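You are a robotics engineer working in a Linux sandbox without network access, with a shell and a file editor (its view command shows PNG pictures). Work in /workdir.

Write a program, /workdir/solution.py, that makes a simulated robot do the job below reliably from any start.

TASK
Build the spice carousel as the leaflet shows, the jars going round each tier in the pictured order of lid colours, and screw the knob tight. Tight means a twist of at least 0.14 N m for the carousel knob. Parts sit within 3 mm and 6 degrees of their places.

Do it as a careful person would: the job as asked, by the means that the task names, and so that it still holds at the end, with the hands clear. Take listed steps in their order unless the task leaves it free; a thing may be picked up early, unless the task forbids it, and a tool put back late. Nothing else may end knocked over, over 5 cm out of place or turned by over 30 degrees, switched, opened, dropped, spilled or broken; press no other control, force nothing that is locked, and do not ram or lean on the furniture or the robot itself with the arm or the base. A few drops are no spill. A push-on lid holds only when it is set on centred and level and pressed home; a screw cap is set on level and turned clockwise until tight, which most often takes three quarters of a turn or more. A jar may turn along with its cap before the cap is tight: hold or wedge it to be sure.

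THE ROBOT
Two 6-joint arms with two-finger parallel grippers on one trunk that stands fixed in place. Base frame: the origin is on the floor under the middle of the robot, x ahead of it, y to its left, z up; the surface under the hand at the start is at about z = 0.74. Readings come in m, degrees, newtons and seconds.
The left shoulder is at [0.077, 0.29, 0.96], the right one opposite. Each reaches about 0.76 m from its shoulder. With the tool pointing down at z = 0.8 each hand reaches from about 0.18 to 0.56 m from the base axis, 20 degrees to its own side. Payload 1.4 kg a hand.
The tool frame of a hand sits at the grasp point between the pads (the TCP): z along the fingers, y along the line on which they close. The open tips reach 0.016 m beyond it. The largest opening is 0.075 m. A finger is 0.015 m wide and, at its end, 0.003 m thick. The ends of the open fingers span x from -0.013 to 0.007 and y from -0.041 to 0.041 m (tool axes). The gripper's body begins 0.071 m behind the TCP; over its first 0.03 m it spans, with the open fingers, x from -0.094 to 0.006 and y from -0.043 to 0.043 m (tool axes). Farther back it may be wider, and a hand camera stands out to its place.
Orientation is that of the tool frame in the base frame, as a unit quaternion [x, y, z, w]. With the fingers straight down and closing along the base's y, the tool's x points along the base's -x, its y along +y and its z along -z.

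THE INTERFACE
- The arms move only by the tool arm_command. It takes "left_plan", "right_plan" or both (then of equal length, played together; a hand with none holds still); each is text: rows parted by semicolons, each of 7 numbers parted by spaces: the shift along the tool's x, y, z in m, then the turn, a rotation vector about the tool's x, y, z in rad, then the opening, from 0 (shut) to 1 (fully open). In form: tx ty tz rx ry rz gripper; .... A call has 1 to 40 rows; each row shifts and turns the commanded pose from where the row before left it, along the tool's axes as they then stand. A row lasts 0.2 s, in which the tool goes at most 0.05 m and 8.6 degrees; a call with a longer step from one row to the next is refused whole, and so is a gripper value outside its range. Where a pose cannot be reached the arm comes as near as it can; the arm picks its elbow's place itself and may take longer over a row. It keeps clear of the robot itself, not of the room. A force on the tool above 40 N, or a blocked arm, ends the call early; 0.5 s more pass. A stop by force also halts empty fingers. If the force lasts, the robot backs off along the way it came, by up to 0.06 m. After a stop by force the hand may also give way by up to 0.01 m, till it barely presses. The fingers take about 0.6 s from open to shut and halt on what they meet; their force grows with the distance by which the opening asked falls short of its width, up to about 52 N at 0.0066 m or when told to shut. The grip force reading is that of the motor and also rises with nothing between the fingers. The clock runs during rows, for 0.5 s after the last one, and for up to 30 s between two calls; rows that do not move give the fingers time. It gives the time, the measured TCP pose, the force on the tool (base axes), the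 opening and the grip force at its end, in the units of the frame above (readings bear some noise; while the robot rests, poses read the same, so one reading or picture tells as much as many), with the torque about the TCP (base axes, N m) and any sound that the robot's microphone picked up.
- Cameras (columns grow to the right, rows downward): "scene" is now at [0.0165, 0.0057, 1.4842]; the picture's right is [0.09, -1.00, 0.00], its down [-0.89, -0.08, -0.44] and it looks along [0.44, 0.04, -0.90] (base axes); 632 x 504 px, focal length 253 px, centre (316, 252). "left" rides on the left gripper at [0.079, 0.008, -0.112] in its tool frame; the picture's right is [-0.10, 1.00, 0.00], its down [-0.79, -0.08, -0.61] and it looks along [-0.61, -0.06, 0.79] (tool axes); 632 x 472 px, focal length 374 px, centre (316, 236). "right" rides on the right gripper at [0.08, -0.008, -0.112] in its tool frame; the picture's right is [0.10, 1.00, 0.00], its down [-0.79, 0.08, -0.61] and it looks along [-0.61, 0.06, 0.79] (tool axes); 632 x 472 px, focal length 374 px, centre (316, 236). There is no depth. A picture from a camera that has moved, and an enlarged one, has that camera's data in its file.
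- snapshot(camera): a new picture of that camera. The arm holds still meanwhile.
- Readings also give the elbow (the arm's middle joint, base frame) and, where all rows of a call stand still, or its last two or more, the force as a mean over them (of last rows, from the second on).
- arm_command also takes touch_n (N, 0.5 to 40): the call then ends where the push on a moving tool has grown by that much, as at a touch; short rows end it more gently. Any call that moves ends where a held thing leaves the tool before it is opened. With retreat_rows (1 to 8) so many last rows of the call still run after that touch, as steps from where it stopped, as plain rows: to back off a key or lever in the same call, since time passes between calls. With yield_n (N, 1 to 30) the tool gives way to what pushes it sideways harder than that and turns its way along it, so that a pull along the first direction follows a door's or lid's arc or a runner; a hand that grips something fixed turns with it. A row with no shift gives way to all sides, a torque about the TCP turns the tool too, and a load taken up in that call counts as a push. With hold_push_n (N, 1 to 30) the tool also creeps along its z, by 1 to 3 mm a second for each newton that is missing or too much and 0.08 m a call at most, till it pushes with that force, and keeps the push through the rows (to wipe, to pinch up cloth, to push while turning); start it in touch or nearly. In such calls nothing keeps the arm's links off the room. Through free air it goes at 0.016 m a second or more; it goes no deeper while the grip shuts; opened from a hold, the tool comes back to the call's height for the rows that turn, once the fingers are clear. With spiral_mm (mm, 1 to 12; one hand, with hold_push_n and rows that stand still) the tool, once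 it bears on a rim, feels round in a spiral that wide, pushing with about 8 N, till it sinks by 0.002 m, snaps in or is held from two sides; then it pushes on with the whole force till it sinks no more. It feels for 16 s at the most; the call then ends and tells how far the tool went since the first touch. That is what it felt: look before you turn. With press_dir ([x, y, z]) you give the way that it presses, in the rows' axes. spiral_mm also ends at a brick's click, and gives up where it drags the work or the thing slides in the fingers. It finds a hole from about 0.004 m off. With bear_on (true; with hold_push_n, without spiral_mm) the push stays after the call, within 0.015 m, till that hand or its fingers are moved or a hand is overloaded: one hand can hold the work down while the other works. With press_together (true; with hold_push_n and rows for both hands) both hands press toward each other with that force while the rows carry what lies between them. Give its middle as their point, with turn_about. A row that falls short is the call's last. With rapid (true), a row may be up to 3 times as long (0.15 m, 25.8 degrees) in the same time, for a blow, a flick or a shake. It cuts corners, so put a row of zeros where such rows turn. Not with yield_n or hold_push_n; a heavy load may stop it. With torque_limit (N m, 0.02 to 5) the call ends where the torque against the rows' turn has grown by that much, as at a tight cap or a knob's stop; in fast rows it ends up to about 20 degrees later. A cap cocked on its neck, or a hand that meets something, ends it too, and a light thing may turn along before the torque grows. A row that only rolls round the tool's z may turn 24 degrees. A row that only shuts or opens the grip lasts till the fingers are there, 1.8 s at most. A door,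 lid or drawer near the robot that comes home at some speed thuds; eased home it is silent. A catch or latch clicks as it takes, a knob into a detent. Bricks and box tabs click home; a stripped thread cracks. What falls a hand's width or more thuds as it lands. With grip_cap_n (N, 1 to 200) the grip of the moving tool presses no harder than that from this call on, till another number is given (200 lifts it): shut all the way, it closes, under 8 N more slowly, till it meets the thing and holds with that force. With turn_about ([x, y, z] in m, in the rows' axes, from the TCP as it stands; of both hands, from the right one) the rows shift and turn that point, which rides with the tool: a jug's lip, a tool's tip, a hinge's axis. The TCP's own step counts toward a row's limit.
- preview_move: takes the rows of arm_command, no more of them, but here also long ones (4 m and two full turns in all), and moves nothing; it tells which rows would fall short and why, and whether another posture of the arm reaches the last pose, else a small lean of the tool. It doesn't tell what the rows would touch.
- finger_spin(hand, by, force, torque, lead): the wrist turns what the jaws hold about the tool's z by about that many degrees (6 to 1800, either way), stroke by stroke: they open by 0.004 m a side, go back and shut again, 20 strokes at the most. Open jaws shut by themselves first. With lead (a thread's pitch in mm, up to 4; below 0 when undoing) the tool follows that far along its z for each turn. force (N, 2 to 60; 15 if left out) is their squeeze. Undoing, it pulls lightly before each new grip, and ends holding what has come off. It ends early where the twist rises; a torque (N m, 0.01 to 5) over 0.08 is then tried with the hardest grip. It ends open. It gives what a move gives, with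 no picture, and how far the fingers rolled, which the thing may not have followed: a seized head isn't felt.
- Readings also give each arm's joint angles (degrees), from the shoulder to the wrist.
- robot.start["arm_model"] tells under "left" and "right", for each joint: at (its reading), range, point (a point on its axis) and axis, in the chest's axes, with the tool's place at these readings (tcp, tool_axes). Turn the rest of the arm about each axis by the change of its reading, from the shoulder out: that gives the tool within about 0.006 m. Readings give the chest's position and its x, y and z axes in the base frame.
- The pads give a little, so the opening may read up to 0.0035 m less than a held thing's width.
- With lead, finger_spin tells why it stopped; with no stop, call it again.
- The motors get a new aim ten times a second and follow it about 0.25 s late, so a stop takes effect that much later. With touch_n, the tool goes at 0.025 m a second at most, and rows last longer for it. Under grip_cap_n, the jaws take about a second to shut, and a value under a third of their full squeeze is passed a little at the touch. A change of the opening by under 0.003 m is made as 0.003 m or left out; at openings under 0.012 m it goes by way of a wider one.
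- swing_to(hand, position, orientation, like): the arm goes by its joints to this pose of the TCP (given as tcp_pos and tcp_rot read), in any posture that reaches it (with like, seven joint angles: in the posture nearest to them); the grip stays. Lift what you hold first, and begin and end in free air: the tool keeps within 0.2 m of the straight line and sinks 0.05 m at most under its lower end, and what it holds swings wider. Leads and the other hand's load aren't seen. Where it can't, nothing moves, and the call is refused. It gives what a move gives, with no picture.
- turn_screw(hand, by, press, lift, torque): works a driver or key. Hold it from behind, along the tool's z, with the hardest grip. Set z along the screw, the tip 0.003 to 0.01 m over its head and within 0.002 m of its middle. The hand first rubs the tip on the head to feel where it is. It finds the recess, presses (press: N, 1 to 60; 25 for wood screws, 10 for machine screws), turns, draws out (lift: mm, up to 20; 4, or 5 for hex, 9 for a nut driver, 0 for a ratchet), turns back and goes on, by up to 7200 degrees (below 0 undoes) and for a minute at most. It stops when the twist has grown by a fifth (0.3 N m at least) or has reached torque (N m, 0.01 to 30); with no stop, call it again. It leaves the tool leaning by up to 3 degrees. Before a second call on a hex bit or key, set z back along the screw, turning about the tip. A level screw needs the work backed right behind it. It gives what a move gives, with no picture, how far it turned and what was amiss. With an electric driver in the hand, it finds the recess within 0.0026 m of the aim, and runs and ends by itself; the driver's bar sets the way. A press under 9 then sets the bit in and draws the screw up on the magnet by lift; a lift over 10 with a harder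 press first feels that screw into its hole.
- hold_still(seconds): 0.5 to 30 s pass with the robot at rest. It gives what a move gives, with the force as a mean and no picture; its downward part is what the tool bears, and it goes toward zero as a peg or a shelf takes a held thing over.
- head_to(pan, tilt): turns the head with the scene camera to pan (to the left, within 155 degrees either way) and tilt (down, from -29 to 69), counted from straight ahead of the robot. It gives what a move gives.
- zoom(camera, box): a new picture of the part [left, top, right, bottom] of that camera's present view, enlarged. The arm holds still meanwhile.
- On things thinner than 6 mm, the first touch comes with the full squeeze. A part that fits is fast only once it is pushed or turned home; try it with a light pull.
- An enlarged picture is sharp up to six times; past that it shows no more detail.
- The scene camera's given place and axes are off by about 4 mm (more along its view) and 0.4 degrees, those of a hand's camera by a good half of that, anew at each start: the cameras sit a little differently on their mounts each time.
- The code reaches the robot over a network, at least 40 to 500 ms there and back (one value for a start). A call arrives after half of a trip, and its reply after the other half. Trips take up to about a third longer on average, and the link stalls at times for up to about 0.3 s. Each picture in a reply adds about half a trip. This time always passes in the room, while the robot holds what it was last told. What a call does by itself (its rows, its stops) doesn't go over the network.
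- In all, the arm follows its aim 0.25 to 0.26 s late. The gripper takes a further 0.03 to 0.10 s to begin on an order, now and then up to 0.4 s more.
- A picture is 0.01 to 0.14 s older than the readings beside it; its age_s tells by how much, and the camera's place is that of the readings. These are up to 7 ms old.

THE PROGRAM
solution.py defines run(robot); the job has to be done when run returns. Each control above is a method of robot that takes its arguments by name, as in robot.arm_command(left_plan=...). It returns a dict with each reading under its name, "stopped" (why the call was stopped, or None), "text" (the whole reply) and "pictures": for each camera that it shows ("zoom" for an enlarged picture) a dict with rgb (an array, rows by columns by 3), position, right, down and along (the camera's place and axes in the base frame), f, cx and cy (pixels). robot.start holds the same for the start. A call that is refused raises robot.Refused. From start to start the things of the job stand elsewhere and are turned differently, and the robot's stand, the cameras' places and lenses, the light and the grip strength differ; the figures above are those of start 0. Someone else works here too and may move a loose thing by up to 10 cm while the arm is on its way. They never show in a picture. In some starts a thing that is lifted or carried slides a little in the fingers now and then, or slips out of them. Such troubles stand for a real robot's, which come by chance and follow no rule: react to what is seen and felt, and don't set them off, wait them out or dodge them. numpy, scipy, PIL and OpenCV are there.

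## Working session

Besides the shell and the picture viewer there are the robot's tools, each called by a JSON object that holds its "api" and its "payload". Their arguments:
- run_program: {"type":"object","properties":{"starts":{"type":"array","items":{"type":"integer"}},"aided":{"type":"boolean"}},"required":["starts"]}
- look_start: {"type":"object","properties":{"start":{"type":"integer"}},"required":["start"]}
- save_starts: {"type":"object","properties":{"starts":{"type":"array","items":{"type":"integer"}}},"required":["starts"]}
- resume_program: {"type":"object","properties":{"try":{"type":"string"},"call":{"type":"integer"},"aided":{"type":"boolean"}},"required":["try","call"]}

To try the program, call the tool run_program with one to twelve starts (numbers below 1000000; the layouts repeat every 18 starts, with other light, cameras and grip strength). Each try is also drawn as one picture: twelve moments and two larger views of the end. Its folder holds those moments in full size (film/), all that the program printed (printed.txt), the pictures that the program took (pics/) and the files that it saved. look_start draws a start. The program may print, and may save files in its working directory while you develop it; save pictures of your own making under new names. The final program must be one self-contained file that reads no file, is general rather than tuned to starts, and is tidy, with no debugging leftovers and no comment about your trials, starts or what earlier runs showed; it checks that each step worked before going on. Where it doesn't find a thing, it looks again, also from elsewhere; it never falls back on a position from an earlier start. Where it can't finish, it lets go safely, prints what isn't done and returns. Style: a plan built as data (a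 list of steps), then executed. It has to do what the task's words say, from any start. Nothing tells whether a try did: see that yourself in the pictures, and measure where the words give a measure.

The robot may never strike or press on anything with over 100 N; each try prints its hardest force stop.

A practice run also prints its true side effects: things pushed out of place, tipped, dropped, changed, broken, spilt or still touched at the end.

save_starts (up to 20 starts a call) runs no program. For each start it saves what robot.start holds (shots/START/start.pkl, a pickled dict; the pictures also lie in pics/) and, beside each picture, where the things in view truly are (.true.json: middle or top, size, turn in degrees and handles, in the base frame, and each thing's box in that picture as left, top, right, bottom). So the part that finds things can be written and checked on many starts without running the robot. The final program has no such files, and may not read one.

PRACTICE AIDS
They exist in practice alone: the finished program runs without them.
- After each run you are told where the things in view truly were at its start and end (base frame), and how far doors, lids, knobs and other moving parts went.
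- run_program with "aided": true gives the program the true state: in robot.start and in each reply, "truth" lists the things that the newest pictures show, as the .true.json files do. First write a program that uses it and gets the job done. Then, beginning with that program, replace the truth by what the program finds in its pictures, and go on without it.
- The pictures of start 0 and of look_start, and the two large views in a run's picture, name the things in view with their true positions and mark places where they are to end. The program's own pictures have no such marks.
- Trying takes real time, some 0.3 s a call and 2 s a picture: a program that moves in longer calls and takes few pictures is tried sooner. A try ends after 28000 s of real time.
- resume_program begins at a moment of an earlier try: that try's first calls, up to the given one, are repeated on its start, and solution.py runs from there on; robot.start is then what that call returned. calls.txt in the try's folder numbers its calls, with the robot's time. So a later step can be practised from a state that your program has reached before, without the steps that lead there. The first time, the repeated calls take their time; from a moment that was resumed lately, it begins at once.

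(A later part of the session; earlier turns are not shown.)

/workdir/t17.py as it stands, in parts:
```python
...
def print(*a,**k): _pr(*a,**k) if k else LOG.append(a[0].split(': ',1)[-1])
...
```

{"api": "run_program", "payload": {"starts": [1,19,73,91,109,127]}}

```text
start 1: the program ran to its end; ended at 139 s after 55 calls; force stops 0; side effects: none; picture: runs/035_start1/film.png
truly, at the start (base frame, m): carousel foot middle [0.348, -0.007, 0.834], turned -93.0 degrees; jar turntable middle [0.468, 0.434, 0.76], turned -74.0 degrees; brass collar middle [0.268, 0.201, 0.746], turned -71.0 degrees; jar turntable middle [0.394, -0.387, 0.76], turned -69.0 degrees; brass collar middle [0.266, 0.13, 0.746], turned -100.0 degrees; spacer tube middle [0.358, 0.169, 0.765], turned 48.0 degrees; chili jar middle [0.195, 0.03, 0.774], turned -75.0 degrees; paprika jar middle [0.487, -0.053, 0.774], turned 133.0 degrees; turmeric jar middle [0.518, 0.111, 0.774], turned 148.0 degrees; cumin jar middle [0.392, -0.128, 0.774], turned 96.0 degrees; pepper jar middle [0.211, -0.061, 0.774], turned -158.0 degrees; garlic jar middle [0.223, 0.271, 0.774], turned 21.0 degrees; oregano jar middle [0.296, -0.146, 0.774], turned -93.0 degrees; mint jar middle [0.367, 0.252, 0.774], turned -8.0 degrees; thyme jar middle [0.301, -0.225, 0.774], turned -7.0 degrees; sumac jar middle [0.296, 0.413, 0.774], turned -140.0 degrees
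truly, at the end (base frame, m): carousel foot middle [0.348, -0.007, 0.834], turned -93.0 degrees; jar turntable middle [0.468, 0.434, 0.76], turned -74.0 degrees; brass collar middle [0.268, 0.201, 0.746], turned -71.0 degrees; jar turntable middle [0.394, -0.387, 0.76], turned -69.0 degrees; brass collar middle [0.266, 0.13, 0.746], turned -100.0 degrees; spacer tube middle [0.358, 0.169, 0.765], turned 48.0 degrees; chili jar middle [0.195, 0.03, 0.774], turned -75.0 degrees; paprika jar middle [0.487, -0.053, 0.774], turned 133.0 degrees; turmeric jar middle [0.518, 0.111, 0.774], turned 148.0 degrees; cumin jar middle [0.392, -0.128, 0.774], turned 96.0 degrees; pepper jar middle [0.211, -0.061, 0.774], turned -158.0 degrees; garlic jar middle [0.223, 0.271, 0.774], turned 21.0 degrees; oregano jar middle [0.296, -0.146, 0.774], turned -93.0 degrees; mint jar middle [0.367, 0.252, 0.774], turned -8.0 degrees; thyme jar middle [0.301, -0.225, 0.774], turned -7.0 degrees; sumac jar middle [0.296, 0.413, 0.774], turned -140.0 degrees
knob [[ 181.   -198.95  755.42]] cost 10.2 w 24 lean -20 tilt -24 short 8.8
held: short 4.0 opening 23.3
put False
calls 55 t 139.2 cpu 26

start 19: the program ran to its end; ended at 249 s after 114 calls; force stops 0; side effects: none; picture: runs/035_start19/film.png
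truly, at the start (base frame, m): carousel foot middle [0.348, -0.006, 0.834], turned -93.0 degrees; jar turntable middle [0.468, 0.435, 0.76], turned -74.0 degrees; brass collar middle [0.268, 0.201, 0.746], turned -71.0 degrees; jar turntable middle [0.394, -0.387, 0.76], turned -69.0 degrees; brass collar middle [0.266, 0.13, 0.746], turned -100.0 degrees; spacer tube middle [0.358, 0.169, 0.765], turned 48.0 degrees; chili jar middle [0.195, 0.031, 0.774], turned -75.0 degrees; paprika jar middle [0.487, -0.053, 0.774], turned 133.0 degrees; turmeric jar middle [0.518, 0.111, 0.774], turned 148.0 degrees; cumin jar middle [0.392, -0.128, 0.774], turned 96.0 degrees; pepper jar middle [0.211, -0.061, 0.774], turned -158.0 degrees; garlic jar middle [0.223, 0.271, 0.774], turned 21.0 degrees; oregano jar middle [0.296, -0.146, 0.774], turned -93.0 degrees; mint jar middle [0.366, 0.252, 0.774], turned -8.0 degrees; thyme jar middle [0.301, -0.225, 0.774], turned -7.0 degrees; sumac jar middle [0.296, 0.413, 0.774], turned -140.0 degrees
truly, at the end (base frame, m): carousel foot middle [0.348, -0.006, 0.834], turned -93.0 degrees; jar turntable middle [0.468, 0.435, 0.76], turned -74.0 degrees; brass collar middle [0.268, 0.201, 0.746], turned -71.0 degrees; jar turntable middle [0.394, -0.387, 0.76], turned -69.0 degrees; brass collar middle [0.266, 0.13, 0.746], turned -100.0 degrees; spacer tube middle [0.358, 0.169, 0.765], turned 48.0 degrees; chili jar middle [0.195, 0.031, 0.774], turned -75.0 degrees; paprika jar middle [0.487, -0.053, 0.774], turned 133.0 degrees; turmeric jar middle [0.518, 0.111, 0.774], turned 148.0 degrees; cumin jar middle [0.392, -0.128, 0.774], turned 96.0 degrees; pepper jar middle [0.211, -0.061, 0.774], turned -158.0 degrees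; garlic jar middle [0.223, 0.271, 0.774], turned 21.0 degrees; oregano jar middle [0.296, -0.146, 0.774], turned -93.0 degrees; mint jar middle [0.366, 0.252, 0.774], turned -8.0 degrees; thyme jar middle [0.301, -0.225, 0.774], turned -7.0 degrees; sumac jar middle [0.296, 0.413, 0.774], turned -140.0 degrees
knob [[ 181.06 -200.97  755.42]] cost 10.2 w 24 lean -20 tilt -24 short 8.8
the right arm was stopped: stopped in row 8 (right hand): the held thing left the tool; the commanded pose is now the measured one
not found: knob
knob [[ 392.82 -290.22  769.  ]] cost 0.2 w 33 lean -0 tilt 15 short 0.0
the knob part has been moved
calls 114 t 248.9 cpu 42

start 73: the program ran to its end; ended at 143 s after 55 calls; force stops 0; side effects: none; picture: runs/035_start73/film.png
truly, at the start (base frame, m): carousel foot middle [0.348, -0.006, 0.834], turned -93.0 degrees; jar turntable middle [0.468, 0.435, 0.76], turned -74.0 degrees; brass collar middle [0.268, 0.201, 0.746], turned -71.0 degrees; jar turntable middle [0.394, -0.387, 0.76], turned -69.0 degrees; brass collar middle [0.266, 0.13, 0.746], turned -100.0 degrees; spacer tube middle [0.358, 0.169, 0.765], turned 48.0 degrees; chili jar middle [0.195, 0.031, 0.774], turned -75.0 degrees; paprika jar middle [0.487, -0.053, 0.774], turned 133.0 degrees; turmeric jar middle [0.518, 0.111, 0.774], turned 148.0 degrees; cumin jar middle [0.392, -0.128, 0.774], turned 96.0 degrees; pepper jar middle [0.211, -0.061, 0.774], turned -158.0 degrees; garlic jar middle [0.223, 0.271, 0.774], turned 21.0 degrees; oregano jar middle [0.296, -0.146, 0.774], turned -93.0 degrees; mint jar middle [0.366, 0.252, 0.774], turned -8.0 degrees; thyme jar middle [0.301, -0.225, 0.774], turned -7.0 degrees; sumac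 jar middle [0.296, 0.413, 0.774], turned -140.0 degrees
truly, at the end (base frame, m): carousel foot middle [0.348, -0.006, 0.834], turned -93.0 degrees; jar turntable middle [0.468, 0.435, 0.76], turned -74.0 degrees; brass collar middle [0.268, 0.201, 0.746], turned -71.0 degrees; jar turntable middle [0.394, -0.387, 0.76], turned -69.0 degrees; brass collar middle [0.266, 0.13, 0.746], turned -100.0 degrees; spacer tube middle [0.358, 0.169, 0.765], turned 48.0 degrees; chili jar middle [0.195, 0.031, 0.774], turned -75.0 degrees; paprika jar middle [0.487, -0.053, 0.774], turned 133.0 degrees; turmeric jar middle [0.518, 0.111, 0.774], turned 148.0 degrees; cumin jar middle [0.392, -0.128, 0.774], turned 96.0 degrees; pepper jar middle [0.211, -0.061, 0.774], turned -158.0 degrees; garlic jar middle [0.223, 0.271, 0.774], turned 21.0 degrees; oregano jar middle [0.296, -0.146, 0.774], turned -93.0 degrees; mint jar middle [0.366, 0.252, 0.774], turned -8.0 degrees; thyme jar middle [0.301, -0.225, 0.774], turned -7.0 degrees; sumac jar middle [0.296, 0.413, 0.774], turned -140.0 degrees
knob [[ 180.82 -200.3   755.42]] cost 10.4 w 24 lean -20 tilt -24 short 8.8
held: short 5.1 opening 23.2
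put False
calls 55 t 142.6 cpu 26

start 91: the program ran to its end; ended at 133 s after 55 calls; force stops 0; side effects: none; picture: runs/035_start91/film.png
truly, at the start (base frame, m): carousel foot middle [0.348, -0.006, 0.834], turned -93.0 degrees; jar turntable middle [0.468, 0.435, 0.76], turned -74.0 degrees; brass collar middle [0.268, 0.201, 0.746], turned -71.0 degrees; jar turntable middle [0.394, -0.387, 0.76], turned -69.0 degrees; brass collar middle [0.266, 0.13, 0.746], turned -100.0 degrees; spacer tube middle [0.358, 0.169, 0.765], turned 48.0 degrees; chili jar middle [0.195, 0.031, 0.774], turned -75.0 degrees; paprika jar middle [0.487, -0.053, 0.774], turned 133.0 degrees; turmeric jar middle [0.518, 0.111, 0.774], turned 148.0 degrees; cumin jar middle [0.392, -0.128, 0.774], turned 96.0 degrees; pepper jar middle [0.211, -0.061, 0.774], turned -158.0 degrees; garlic jar middle [0.223, 0.271, 0.774], turned 21.0 degrees; oregano jar middle [0.296, -0.146, 0.774], turned -93.0 degrees; mint jar middle [0.366, 0.252, 0.774], turned -8.0 degrees; thyme jar middle [0.301, -0.225, 0.774], turned -7.0 degrees; sumac jar middle [0.296, 0.413, 0.774], turned -140.0 degrees
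truly, at the end (base frame, m): carousel foot middle [0.348, -0.006, 0.834], turned -93.0 degrees; jar turntable middle [0.468, 0.435, 0.76], turned -74.0 degrees; brass collar middle [0.268, 0.201, 0.746], turned -71.0 degrees; jar turntable middle [0.394, -0.387, 0.76], turned -69.0 degrees; brass collar middle [0.266, 0.13, 0.746], turned -100.0 degrees; spacer tube middle [0.358, 0.169, 0.765], turned 48.0 degrees; chili jar middle [0.195, 0.031, 0.774], turned -75.0 degrees; paprika jar middle [0.487, -0.053, 0.774], turned 133.0 degrees; turmeric jar middle [0.518, 0.111, 0.774], turned 148.0 degrees; cumin jar middle [0.392, -0.128, 0.774], turned 96.0 degrees; pepper jar middle [0.211, -0.061, 0.774], turned -158.0 degrees; garlic jar middle [0.223, 0.271, 0.774], turned 21.0 degrees; oregano jar middle [0.296, -0.146, 0.774], turned -93.0 degrees; mint jar middle [0.366, 0.252, 0.774], turned -8.0 degrees; thyme jar middle [0.301, -0.225, 0.774], turned -7.0 degrees; sumac jar middle [0.296, 0.413, 0.774], turned -140.0 degrees
knob [[ 181.02 -198.54  755.42]] cost 9.9 w 24 lean -20 tilt -24 short 8.8
held: short 5.4 opening 23.2
put False
calls 55 t 132.6 cpu 27

start 109: the program ran to its end; ended at 131 s after 52 calls; force stops 0; side effects: none; picture: runs/035_start109/film.png
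truly, at the start (base frame, m): carousel foot middle [0.348, -0.006, 0.834], turned -93.0 degrees; jar turntable middle [0.468, 0.435, 0.76], turned -74.0 degrees; brass collar middle [0.268, 0.201, 0.746], turned -71.0 degrees; jar turntable middle [0.394, -0.387, 0.76], turned -69.0 degrees; brass collar middle [0.266, 0.13, 0.746], turned -100.0 degrees; spacer tube middle [0.358, 0.169, 0.765], turned 48.0 degrees; chili jar middle [0.195, 0.031, 0.774], turned -75.0 degrees; paprika jar middle [0.487, -0.053, 0.774], turned 133.0 degrees; turmeric jar middle [0.518, 0.111, 0.774], turned 148.0 degrees; cumin jar middle [0.392, -0.128, 0.774], turned 96.0 degrees; pepper jar middle [0.211, -0.061, 0.774], turned -158.0 degrees; garlic jar middle [0.223, 0.271, 0.774], turned 21.0 degrees; oregano jar middle [0.296, -0.146, 0.774], turned -93.0 degrees; mint jar middle [0.366, 0.252, 0.774], turned -8.0 degrees; thyme jar middle [0.301, -0.225, 0.774], turned -7.0 degrees; sumac jar middle [0.296, 0.413, 0.774], turned -140.0 degrees
truly, at the end (base frame, m): carousel foot middle [0.348, -0.006, 0.834], turned -93.0 degrees; jar turntable middle [0.468, 0.435, 0.76], turned -74.0 degrees; brass collar middle [0.268, 0.201, 0.746], turned -71.0 degrees; jar turntable middle [0.394, -0.387, 0.76], turned -69.0 degrees; brass collar middle [0.266, 0.13, 0.746], turned -100.0 degrees; spacer tube middle [0.358, 0.169, 0.765], turned 48.0 degrees; chili jar middle [0.195, 0.031, 0.774], turned -75.0 degrees; paprika jar middle [0.487, -0.053, 0.774], turned 133.0 degrees; turmeric jar middle [0.518, 0.111, 0.774], turned 148.0 degrees; cumin jar middle [0.392, -0.128, 0.774], turned 96.0 degrees; pepper jar middle [0.211, -0.061, 0.774], turned -158.0 degrees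; garlic jar middle [0.223, 0.271, 0.774], turned 21.0 degrees; oregano jar middle [0.296, -0.146, 0.774], turned -93.0 degrees; mint jar middle [0.366, 0.252, 0.774], turned -8.0 degrees; thyme jar middle [0.301, -0.225, 0.774], turned -7.0 degrees; sumac jar middle [0.296, 0.413, 0.774], turned -140.0 degrees
knob [[ 180.98 -196.56  755.42]] cost 10.1 w 24 lean -20 tilt -24 short 8.8
held: short 4.3 opening 22.6
put False
calls 52 t 130.9 cpu 27

start 127: the program ran to its end; ended at 144 s after 55 calls; force stops 0; side effects: none; picture: runs/035_start127/film.png
truly, at the start (base frame, m): carousel foot middle [0.348, -0.007, 0.834], turned -93.0 degrees; jar turntable middle [0.468, 0.434, 0.76], turned -74.0 degrees; brass collar middle [0.268, 0.201, 0.746], turned -71.0 degrees; jar turntable middle [0.394, -0.387, 0.76], turned -69.0 degrees; brass collar middle [0.266, 0.13, 0.746], turned -100.0 degrees; spacer tube middle [0.358, 0.169, 0.765], turned 48.0 degrees; chili jar middle [0.195, 0.03, 0.774], turned -75.0 degrees; paprika jar middle [0.487, -0.053, 0.774], turned 133.0 degrees; turmeric jar middle [0.518, 0.111, 0.774], turned 148.0 degrees; cumin jar middle [0.392, -0.128, 0.774], turned 96.0 degrees; pepper jar middle [0.211, -0.061, 0.774], turned -158.0 degrees; garlic jar middle [0.223, 0.271, 0.774], turned 21.0 degrees; oregano jar middle [0.296, -0.146, 0.774], turned -93.0 degrees; mint jar middle [0.367, 0.252, 0.774], turned -8.0 degrees; thyme jar middle [0.301, -0.225, 0.774], turned -7.0 degrees; sumac jar middle [0.296, 0.413, 0.774], turned -140.0 degrees
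truly, at the end (base frame, m): carousel foot middle [0.348, -0.007, 0.834], turned -93.0 degrees; jar turntable middle [0.468, 0.434, 0.76], turned -74.0 degrees; brass collar middle [0.268, 0.201, 0.746], turned -71.0 degrees; jar turntable middle [0.394, -0.387, 0.76], turned -69.0 degrees; brass collar middle [0.266, 0.13, 0.746], turned -100.0 degrees; spacer tube middle [0.358, 0.169, 0.765], turned 48.0 degrees; chili jar middle [0.195, 0.03, 0.774], turned -75.0 degrees; paprika jar middle [0.487, -0.053, 0.774], turned 133.0 degrees; turmeric jar middle [0.518, 0.111, 0.774], turned 148.0 degrees; cumin jar middle [0.392, -0.128, 0.774], turned 96.0 degrees; pepper jar middle [0.211, -0.061, 0.774], turned -158.0 degrees; garlic jar middle [0.223, 0.271, 0.774], turned 21.0 degrees; oregano jar middle [0.296, -0.146, 0.774], turned -93.0 degrees; mint jar middle [0.367, 0.252, 0.774], turned -8.0 degrees; thyme jar middle [0.301, -0.225, 0.774], turned -7.0 degrees; sumac jar middle [0.296, 0.413, 0.774], turned -140.0 degrees
knob [[ 181.31 -195.76  755.42]] cost 10.1 w 24 lean -20 tilt -24 short 8.8
held: short 4.9 opening 23.4
put False
calls 55 t 144.1 cpu 27
```

```bash
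cd /workdir && grep -v "^      follow" runs/035_start19/dev.txt | cut -c1-260 | sed -n '/state at call.*ready/,$p' | head -110; ls runs/035_start19 | head -70 | tr '\n' ' '
```

```text
=== state at call 29 ready t=69 cpu=18
PRINT knob [[ 181.06 -200.97  755.42]] cost 10.2 w 24 lean -20 tilt -24 short 8.8
   choice knob right cost 2.09 tilt -24 head -66 lift 90 slant 1 at [ 191.63 -227.72  751.8 ]
#30 85.5s arm_command {'right_plan': 39} F[-1.1, 0.1, 0.5] T[0.02, -0.04, -0.02] w40.2 g0 
#31 86.5s swing_to {'hand': 'right'} F[-1.7, 0.5, -0.5] T[-0.01, -0.09, 0.01] w40.2 g0 
#32 view right: knob 0.95 blue 0.97 green 0.86 grey 0.68 turntable 0.95 | missing []
#33 view scene: blue 0.92 green 0.94 foot 0.96 black 0.90 grey 0.93 knob 1.00 brown 1.00 red 0.94 | missing []
#34 91.5s arm_command {'right_plan': 15} F[1.8, -0.1, -0.8] T[-0.02, 0.04, 0.02] w40.2 g0 
#35 view right: knob 0.99 blue 0.77 | missing []
#36 93.0s swing_to {'hand': 'right'} F[1.5, -0.3, -0.1] T[-0.01, 0.04, -0.01] w40.2 g0 
#37 97.2s arm_command {'right_plan': 17, 'rapid': True} F[-0.8, -0.6, -0.9] T[-0.01, 0.03, -0.01] w40.2 g0 
      settle right err [ 0.06  0.13  0.12  0.27 -0.02 -0.05] mm [-2.19  0.12  0.37] bias [ 0.03  0.06  0.06  0.13 -0.01 -0.03]
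#38 view right: knob 0.97 blue 0.77 | missing []
#39 99.3s arm_command {'right_plan': 3} F[-1.7, 0.7, 0.0] T[-0.04, -0.01, 0.04] w30.0 g0 
#40 103.6s arm_command {'right_plan': 17, 'rapid': True} F[1.3, 0.3, -1.1] T[0.02, 0.0, -0.01] w30.0 g0 
      settle right err [ 0.19 -0.14 -0.16 -0.01 -0.   -0.15] mm [1.53 0.42 0.08] bias [ 0.03  0.06  0.06  0.13 -0.01 -0.03]
#41 105.8s arm_command {'right_plan': 5, 'grip_cap_n': 30} F[-0.5, -0.8, 0.3] T[0.0, 0.02, 0.0] w23.4 g31 
#42 108.3s arm_command {'right_plan': 15} F[0.7, 1.7, -2.3] T[-0.02, -0.05, -0.08] w0.4 g0 {'stopped': 'stopped in row 8 (right hand): the held thing left the tool; the commanded pose is now the measured one', 'stopped in row 8 (right hand)': 'the held thing l
#43 109.2s swing_to {'hand': 'right'} F[0.5, 0.0, 0.2] T[0.01, 0.02, -0.01] w0.4 g0 
PRINT the right arm was stopped: stopped in row 8 (right hand): the held thing left the tool; the commanded pose is now the measured one
#44 111.0s arm_command {'right_plan': 5, 'grip_cap_n': 30} F[-0.5, 0.7, 0.4] T[-0.02, 0.0, -0.01] w0.4 g0 
#45 113.7s arm_command {'right_plan': 8} F[0.2, 0.4, -0.6] T[0.04, 0.01, 0.0] w0.4 g0 
#46 117.5s arm_command {'right_plan': 15} F[0.1, -0.2, -0.7] T[-0.02, 0.04, -0.02] w0.4 g0 
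#47 118.6s swing_to {'hand': 'right'} F[0.0, -0.1, 0.9] T[0.0, -0.02, 0.01] w0.4 g0 
#55 view scene: turntable 0.98 turntable 1.00 foot 0.95 blue 0.93 teal 0.95 white 0.96 orange 0.99 green 0.96 brown 0.97 grey 0.96 yellow 0.99 pink 0.93 purple 0.98 black 0.87 spacer 0.99 collar 0.87 collar 0.92 red 0.96 | missing ['knob']
#55 search found [] missing ['knob']
#56 131.1s arm_command {'left_plan': 35} F[-0.5, -0.3, -0.6] T[-0.01, 0.01, 0.03] w74.9 g0 
#57 132.1s swing_to {'hand': 'left'} F[1.3, -1.2, 1.2] T[-0.04, 0.04, -0.02] w74.9 g0 
#58 view left: foot 0.95 red 0.99 green 1.00 blue 1.00 brown 1.00 collar 0.94 white 0.95 | missing ['knob']
#58 search found [] missing ['knob']
#59 136.4s arm_command {'left_plan': 11} F[0.3, 0.1, 0.3] T[-0.01, 0.04, -0.01] w74.9 g0 
#60 137.4s swing_to {'hand': 'left'} F[-0.3, -0.7, -0.3] T[-0.01, 0.01, -0.01] w74.9 g0 
#61 view left: white 0.95 teal 0.99 pink 1.00 yellow 0.97 collar 0.96 collar 1.00 turntable 0.89 | missing ['knob']
#61 search found [] missing ['knob']
#62 143.7s arm_command {'left_plan': 21} F[1.3, -0.9, 1.2] T[0.05, 0.07, -0.01] w74.9 g0 
#63 144.7s swing_to {'hand': 'left'} F[3.9, -1.5, 2.4] T[0.07, 0.02, -0.05] w74.9 g0 
#64 view left: turntable 0.97 yellow 0.99 orange 0.99 grey 0.95 brown 0.98 foot 0.99 blue 1.00 | missing ['knob']
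#64 search found [] missing ['knob']
#65 149.9s arm_command {'left_plan': 15} F[-0.2, 0.8, -0.3] T[0.02, -0.02, -0.01] w74.9 g0 
#66 150.8s swing_to {'hand': 'left'} F[-0.4, 0.5, -1.0] T[0.0, -0.01, 0.01] w74.9 g0 
#67 view left: turntable 0.99 pink 0.94 teal 0.94 purple 0.97 | missing ['knob']
#67 search found [] missing ['knob']
#68 155.5s arm_command {'left_plan': 13} F[-0.2, -0.7, -0.2] T[0.0, -0.01, 0.03] w74.9 g0 
#69 156.5s swing_to {'hand': 'left'} F[1.7, -0.9, 1.8] T[0.01, 0.02, 0.06] w74.9 g0 
#70 view left: yellow 0.95 | missing ['knob']
#70 search found [] missing ['knob']
#71 161.8s arm_command {'left_plan': 17} F[0.5, 0.7, 0.0] T[-0.05, 0.0, -0.02] w74.9 g0 
#72 162.9s swing_to {'hand': 'left'} F[0.7, 1.3, 1.1] T[0.0, 0.06, -0.01] w74.9 g0 
#73 170.9s arm_command {'right_plan': 36} F[-0.9, -0.7, -1.0] T[0.03, 0.0, -0.04] w0.4 g0 
#74 171.9s swing_to {'hand': 'right'} F[0.3, -0.7, -1.1] T[0.05, 0.03, -0.04] w0.4 g0 
#75 view right: foot 0.96 red 0.97 black 0.88 white 0.82 spacer 1.00 collar 0.97 collar 1.00 teal 0.97 green 0.91 pink 0.95 | missing ['knob']
#75 search found [] missing ['knob']
#76 176.6s arm_command {'right_plan': 12} F[1.2, 0.3, -0.2] T[0.02, 0.0, 0.01] w0.4 g0 
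#77 177.6s swing_to {'hand': 'right'} F[0.0, -0.5, -0.2] T[-0.03, 0.05, 0.03] w0.4 g0 
#78 view right: turntable 0.98 brown 0.98 grey 0.84 orange 0.99 blue 0.96 yellow 0.97 foot 1.00 green 0.87 | missing ['knob']
#78 search found [] missing ['knob']
#79 184.0s arm_command {'right_plan': 21} F[0.7, -0.2, 0.3] T[-0.01, -0.03, 0.05] w0.4 g0 
#80 185.0s swing_to {'hand': 'right'} F[0.1, -1.2, -1.7] T[0.06, -0.01, 0.02] w0.4 g0 
#81 view right: turntable 0.98 foot 0.95 orange 1.00 pink 0.97 yellow 0.99 teal 0.94 spacer 1.00 brown 1.00 | missing ['knob']
#81 search found [] missing ['knob']
#82 190.3s arm_command {'right_plan': 15} F[-0.3, 0.2, -0.5] T[0.02, 0.01, -0.01] w0.4 g0 
#83 191.3s swing_to {'hand': 'right'} F[0.2, 0.1, -2.5] T[0.03, -0.04, -0.05] w0.4 g0 
#84 view right: turntable 0.98 grey 0.89 brown 0.92 | missing ['knob']
#84 search found [] missing ['knob']
#85 195.9s arm_command {'right_plan': 13} F[-0.9, -0.7, -1.2] T[-0.01, -0.02, 0.01] w0.4 g0 
#86 196.9s swing_to {'hand': 'right'} F[-1.4, 0.2, -1.4] T[0.0, -0.04, -0.02] w0.4 g0 
#87 view right: orange 1.00 | missing ['knob']
#87 search found [] missing ['knob']
PRINT not found: knob
#88 202.3s arm_command {'right_plan': 16} F[-1.0, 0.8, -1.5] T[0.03, -0.02, 0.02] w0.4 g0 
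#89 203.2s swing_to {'hand': 'right'} F[-0.8, 0.5, -1.0] T[-0.01, -0.01, 0.03] w0.4 g0 
#97 view scene: turntable 0.98 turntable 1.00 foot 0.95 blue 0.94 teal 0.96 white 0.97 orange 0.99 brown 0.97 grey 0.97 green 0.96 yellow 0.99 pink 0.94 purple 0.98 black 0.88 spacer 0.98 collar 0.89 collar 0.95 red 0.97 | missing ['knob']
#97 search found [] missing ['knob']
#98 215.8s arm_command {'left_plan': 35} F[-1.0, 1.1, -0.9] T[-0.05, 0.04, -0.01] w74.9 g0 
#99 216.9s swing_to {'hand': 'left'} F[-0.6, 0.8, -0.7] T[-0.03, 0.02, 0.01] w74.9 g0 
#100 view left: foot 0.95 red 0.99 green 0.99 brown 0.99 blue 1.00 collar 0.88 white 0.96 black 0.95 grey 0.99 | missing ['knob']
#100 search found [] missing ['knob']
#101 221.5s arm_command {'left_plan': 12} F[-0.3, 0.1, -0.7] T[-0.02, 0.02, -0.01] w74.9 g0 
#102 222.5s swing_to {'hand': 'left'} F[0.6, 0.0, -0.1] T[0.0, 0.01, -0.02] w74.9 g0 
#103 view left: white 0.96 teal 0.93 pink 0.98 yellow 0.96 collar 0.95 collar 1.00 turntable 1.00 purple 0.76 | missing ['knob']
#103 search found [] missing ['knob']
#104 228.8s arm_command {'left_plan': 21} F[-0.5, 0.2, -0.7] T[0.02, -0.04, -0.02] w74.9 g0 
#105 229.8s swing_to {'hand': 'left'} F[1.5, -0.5, 1.2] T[0.01, 0.02, 0.0] w74.9 g0 
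#106 view left: turntable 0.97 yellow 0.99 orange 1.00 grey 0.95 brown 0.97 foot 0.94 blue 0.97 | missing ['knob']
#106 search found [('knob', [393.0, -290.0], '')] missing []
PRINT knob [[ 392.82 -290.22  769.  ]] cost 0.2 w 33 lean -0 tilt 15 short 0.0
   choice knob right cost 0.09 tilt 15 head -40 lift 90 slant 0 at [ 392.82 -290.22  740.  ]
#107 236.4s arm_command {'left_plan': 21} F[-0.7, -0.1, 0.5] T[0.05, 0.03, 0.01] w74.9 g0 
#108 237.4s swing_to {'hand': 'left'} F[1.0, -0.3, -0.2] T[0.01, 0.02, 0.04] w74.9 g0 
#109 241.3s arm_command {'right_plan': 15} F[1.1, -0.7, 0.7] T[0.03, 0.0, -0.02] w48.4 g0 
#110 242.3s swing_to {'hand': 'right'} F[0.4, -0.8, 0.1] T[0.0, 0.0, -0.01] w48.4 g0 
#111 view right: turntable 0.97 knob 0.22 grey 0.97 | missing ['knob']
#112 view scene: turntable 0.97 brown 0.97 green 0.96 grey 0.93 blue 0.94 foot 1.00 black 0.97 orange 0.98 | missing ['knob']
#112 search found [] missing ['knob']
PRINT the knob part has been moved
#113 248.0s arm_command {'right_plan': 15} F[-0.4, 0.4, -0.8] T[0.02, -0.02, 0.01] w48.4 g0 
#114 248.9s swing_to {'hand': 'right'} F[-0.6, -0.3, -0.3] T[-0.01, -0.01, -0.03] w48.4 g0 
PRINT calls 114 t 248.9 cpu 42
calls.txt dev.txt film film.png ov_0015.jpg ov_0015s.jpg ov_0018.jpg ov_0018s.jpg ov_0021.jpg ov_0021s.jpg ov_0026.jpg ov_0026s.jpg ov_0029.jpg ov_0029s.jpg ov_0032.jpg ov_0033.jpg ov_0035.jpg ov_0038.jpg ov_0055.jpg ov_0055s.jpg ov_0058.jpg ov_0058s.jpg ov_0061.jpg ov_0061s.jpg ov_0064.jpg ov_0064s.jpg ov_0067.jpg ov_0067s.jpg ov_0070.jpg ov_0070s.jpg ov_0075.jpg ov_0075s.jpg ov_0078.jpg ov_0078s.jpg ov_0081.jpg ov_0081s.jpg ov_0084.jpg ov_0084s.jpg ov_0087.jpg ov_0087s.jpg ov_0097.jpg ov_0097s.jpg ov_0100.jpg ov_0100s.jpg ov_0103.jpg ov_0103s.jpg ov_0106.jpg ov_0106s.jpg ov_0111.jpg ov_0112.jpg ov_0112s.jpg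 pics printed.txt rec.pkl solution.py state_0029.pkl 
```

View /workdir/runs/035_start19/film.png

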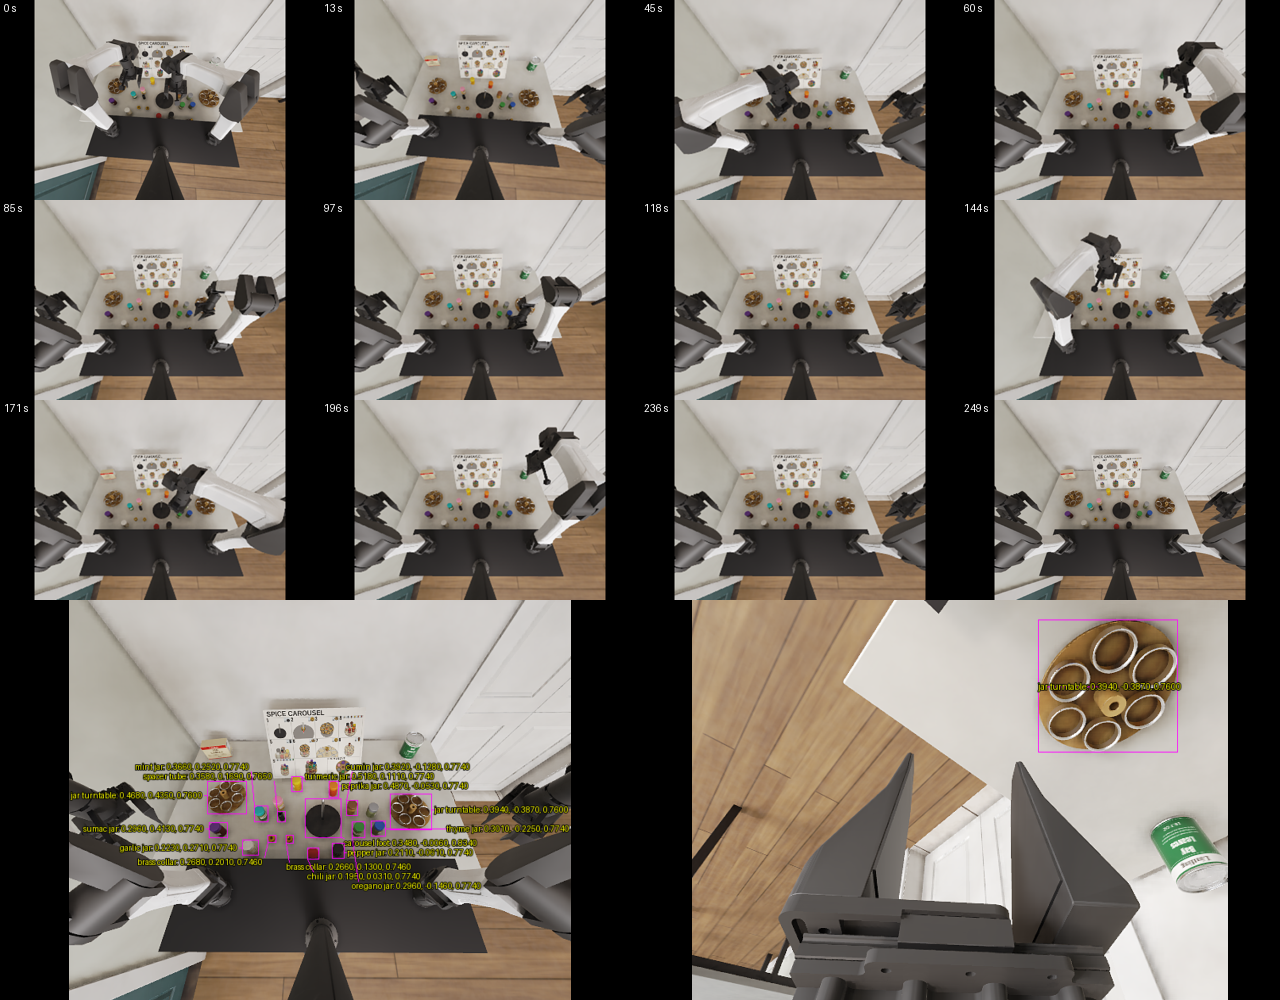

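```bash
cd /workdir && python3 - <<'E'
import cv2,numpy as np
d='runs/035_start19/'
ims=[cv2.resize(cv2.imread(d+f),(790,590)) for f in ('ov_0038.jpg','ov_0058.jpg','ov_0100.jpg','ov_0075.jpg')]
cv2.imwrite('pics/m1.jpg',np.vstack([np.hstack(ims[:2]),np.hstack(ims[2:])]))
E
for s in 1 73 91 109 127; do echo $s; grep -v "^      follow" runs/035_start$s/dev.txt | cut -c1-200 | sed -n '/state at call.*ready/,$p' | grep -A4 "w30\.\|w29\." | grep -v view | head -6; done
```

```text
1
#39 97.4s arm_command {'right_plan': 3} F[1.2, -0.4, -0.1] T[0.0, 0.0, 0.0] w30.0 g0 
#40 101.7s arm_command {'right_plan': 17, 'rapid': True} F[1.1, -0.6, -0.2] T[-0.01, 0.04, 0.02] w30.0 g0 
      settle right err [-0.25  0.07  0.09 -0.02 -0.03  0.08] mm [-0.52 -0.6  -0.12] bias [ 0.05  0.04 -0.17  0.32 -0.04 -0.01]
#41 103.8s arm_command {'right_plan': 5, 'grip_cap_n': 30} F[0.7, 0.5, 0.0] T[-0.06, 0.02, -0.04] w23.3 g26 
#42 107.6s arm_command {'right_plan': 15} F[0.1, 0.0, -1.7] T[0.02, 0.0, 0.0] w23.3 g26 
73
#39 99.6s arm_command {'right_plan': 3} F[-0.2, 0.0, 0.2] T[0.01, 0.02, 0.03] w30.0 g0 
#40 103.8s arm_command {'right_plan': 17, 'rapid': True} F[0.4, 0.7, -0.6] T[-0.02, -0.01, 0.01] w30.0 g0 
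      settle right err [-0.   -0.14 -0.   -0.14  0.01  0.04] mm [ 0.91  0.   -0.03] bias [-0.03 -0.01 -0.05  0.21 -0.01 -0.01]
#41 106.0s arm_command {'right_plan': 5, 'grip_cap_n': 30} F[-0.1, 0.0, 0.3] T[-0.01, 0.0, 0.0] w23.2 g26 
#42 109.9s arm_command {'right_plan': 15} F[-0.2, -0.5, -0.4] T[-0.04, -0.02, -0.06] w23.2 g26 
91
#39 92.8s arm_command {'right_plan': 3} F[-0.4, 0.1, -1.1] T[0.01, 0.04, -0.04] w30.0 g0 
#40 96.9s arm_command {'right_plan': 17, 'rapid': True} F[0.4, 0.4, 0.5] T[0.0, 0.03, 0.0] w30.0 g0 
      settle right err [-0.09 -0.26 -0.01 -0.05 -0.02  0.04] mm [ 1.19 -0.27  0.34] bias [-0.07  0.1  -0.07  0.27  0.02  0.01]
#41 98.9s arm_command {'right_plan': 5, 'grip_cap_n': 30} F[0.6, -0.3, -0.8] T[-0.01, -0.03, -0.01] w23.2 g26 
#42 102.5s arm_command {'right_plan': 15} F[0.1, 0.5, -1.1] T[0.01, -0.02, 0.02] w23.2 g26 
109
#36 90.0s arm_command {'right_plan': 3} F[1.1, -0.6, -0.2] T[-0.03, 0.04, 0.02] w29.9 g0 
#37 94.2s arm_command {'right_plan': 17, 'rapid': True} F[1.2, -0.6, -0.2] T[-0.01, 0.0, 0.07] w29.9 g0 
      settle right err [-0.02  0.01  0.25  0.07 -0.02  0.14] mm [-2.15 -0.09  0.29] bias [0. 0. 0. 0. 0. 0.]
#38 96.5s arm_command {'right_plan': 5, 'grip_cap_n': 30} F[-0.2, -0.3, 0.1] T[-0.02, 0.0, 0.03] w22.6 g26 
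#39 100.2s arm_command {'right_plan': 15} F[1.9, -1.4, -1.8] T[-0.03, -0.03, 0.01] w22.6 g26 
127
#39 101.2s arm_command {'right_plan': 3} F[1.1, 0.0, -1.5] T[0.01, 0.0, -0.02] w30.0 g0 
#40 105.4s arm_command {'right_plan': 17, 'rapid': True} F[0.7, -0.7, -1.3] T[0.03, -0.02, 0.02] w30.0 g0 
      settle right err [-0.06  0.06 -0.1   0.22  0.02  0.14] mm [-0.2  -0.1   0.36] bias [-0.06  0.02 -0.05  0.14 -0.06 -0.04]
#41 107.6s arm_command {'right_plan': 5, 'grip_cap_n': 30} F[0.0, 0.1, 0.7] T[-0.06, 0.04, -0.03] w23.4 g26 
#42 111.4s arm_command {'right_plan': 15} F[0.4, -1.3, -1.0] T[-0.03, -0.05, -0.03] w23.4 g26 
```

View /workdir/pics/m1.jpg

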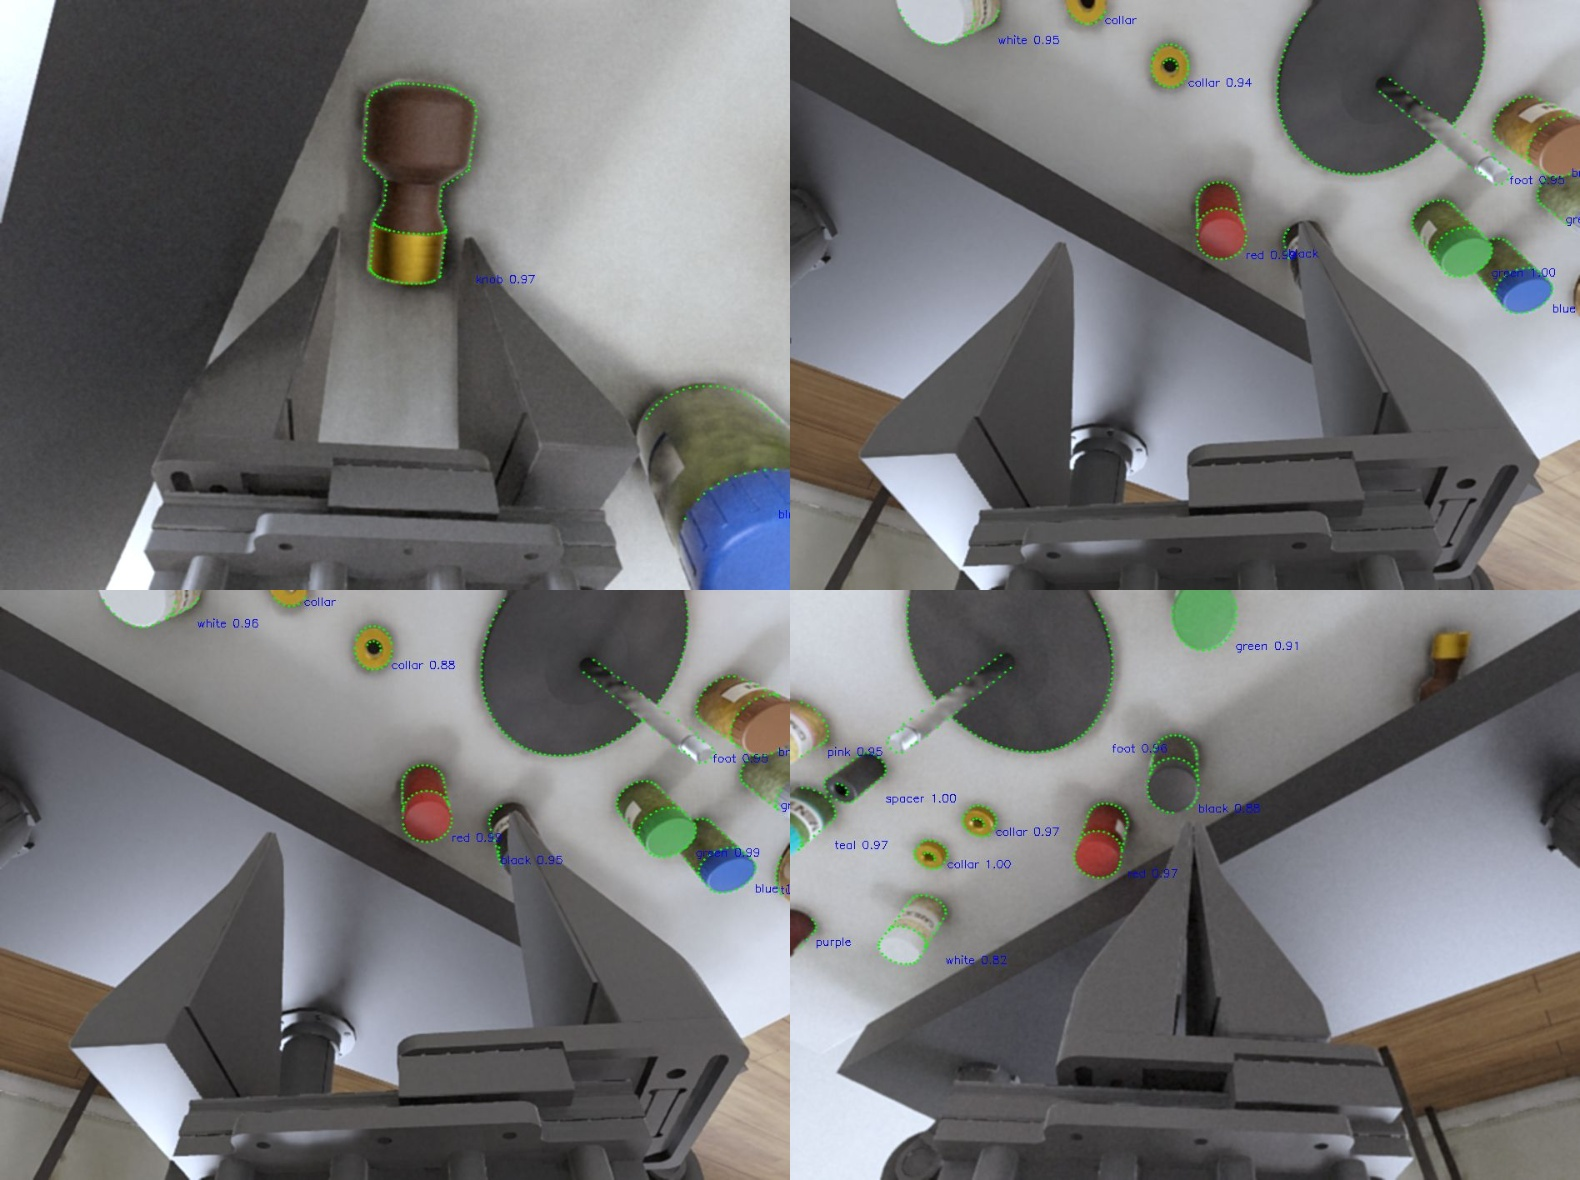

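```bash
cd /workdir && python3 - <<'E'
import cv2,numpy as np
def crop(f): 
    im=cv2.imread(f);return cv2.resize(im[40:520,280:700],(315,360))
rows=[[],[],[]]
for s,ns in ((1,(38,43,46)),(73,(38,43,46)),(91,(38,43,46)),(109,(35,40,43)),(127,(38,43,46))):
    import glob
    fs=sorted(f for f in glob.glob(f'runs/035_start{s}/ov_*.jpg') if not f.endswith('s.jpg') and int(f[-8:-4])>=ns[0])
    print(s,[f[-8:-4] for f in fs])
    fs=[f for f in fs if cv2.imread(f).shape[:2]==(708,948)]
    for r,f in zip(rows,fs): r.append(crop(f))
cv2.imwrite('pics/m1.jpg',np.vstack([np.hstack(r) for r in rows]))
E
```

```text
1 ['0038', '0043', '0044', '0047', '0049', '0053']
73 ['0038', '0043', '0044', '0047', '0049', '0053']
91 ['0038', '0043', '0044', '0047', '0049', '0053']
109 ['0035', '0040', '0041', '0044', '0046', '0050']
127 ['0038', '0043', '0044', '0047', '0049', '0053']
```

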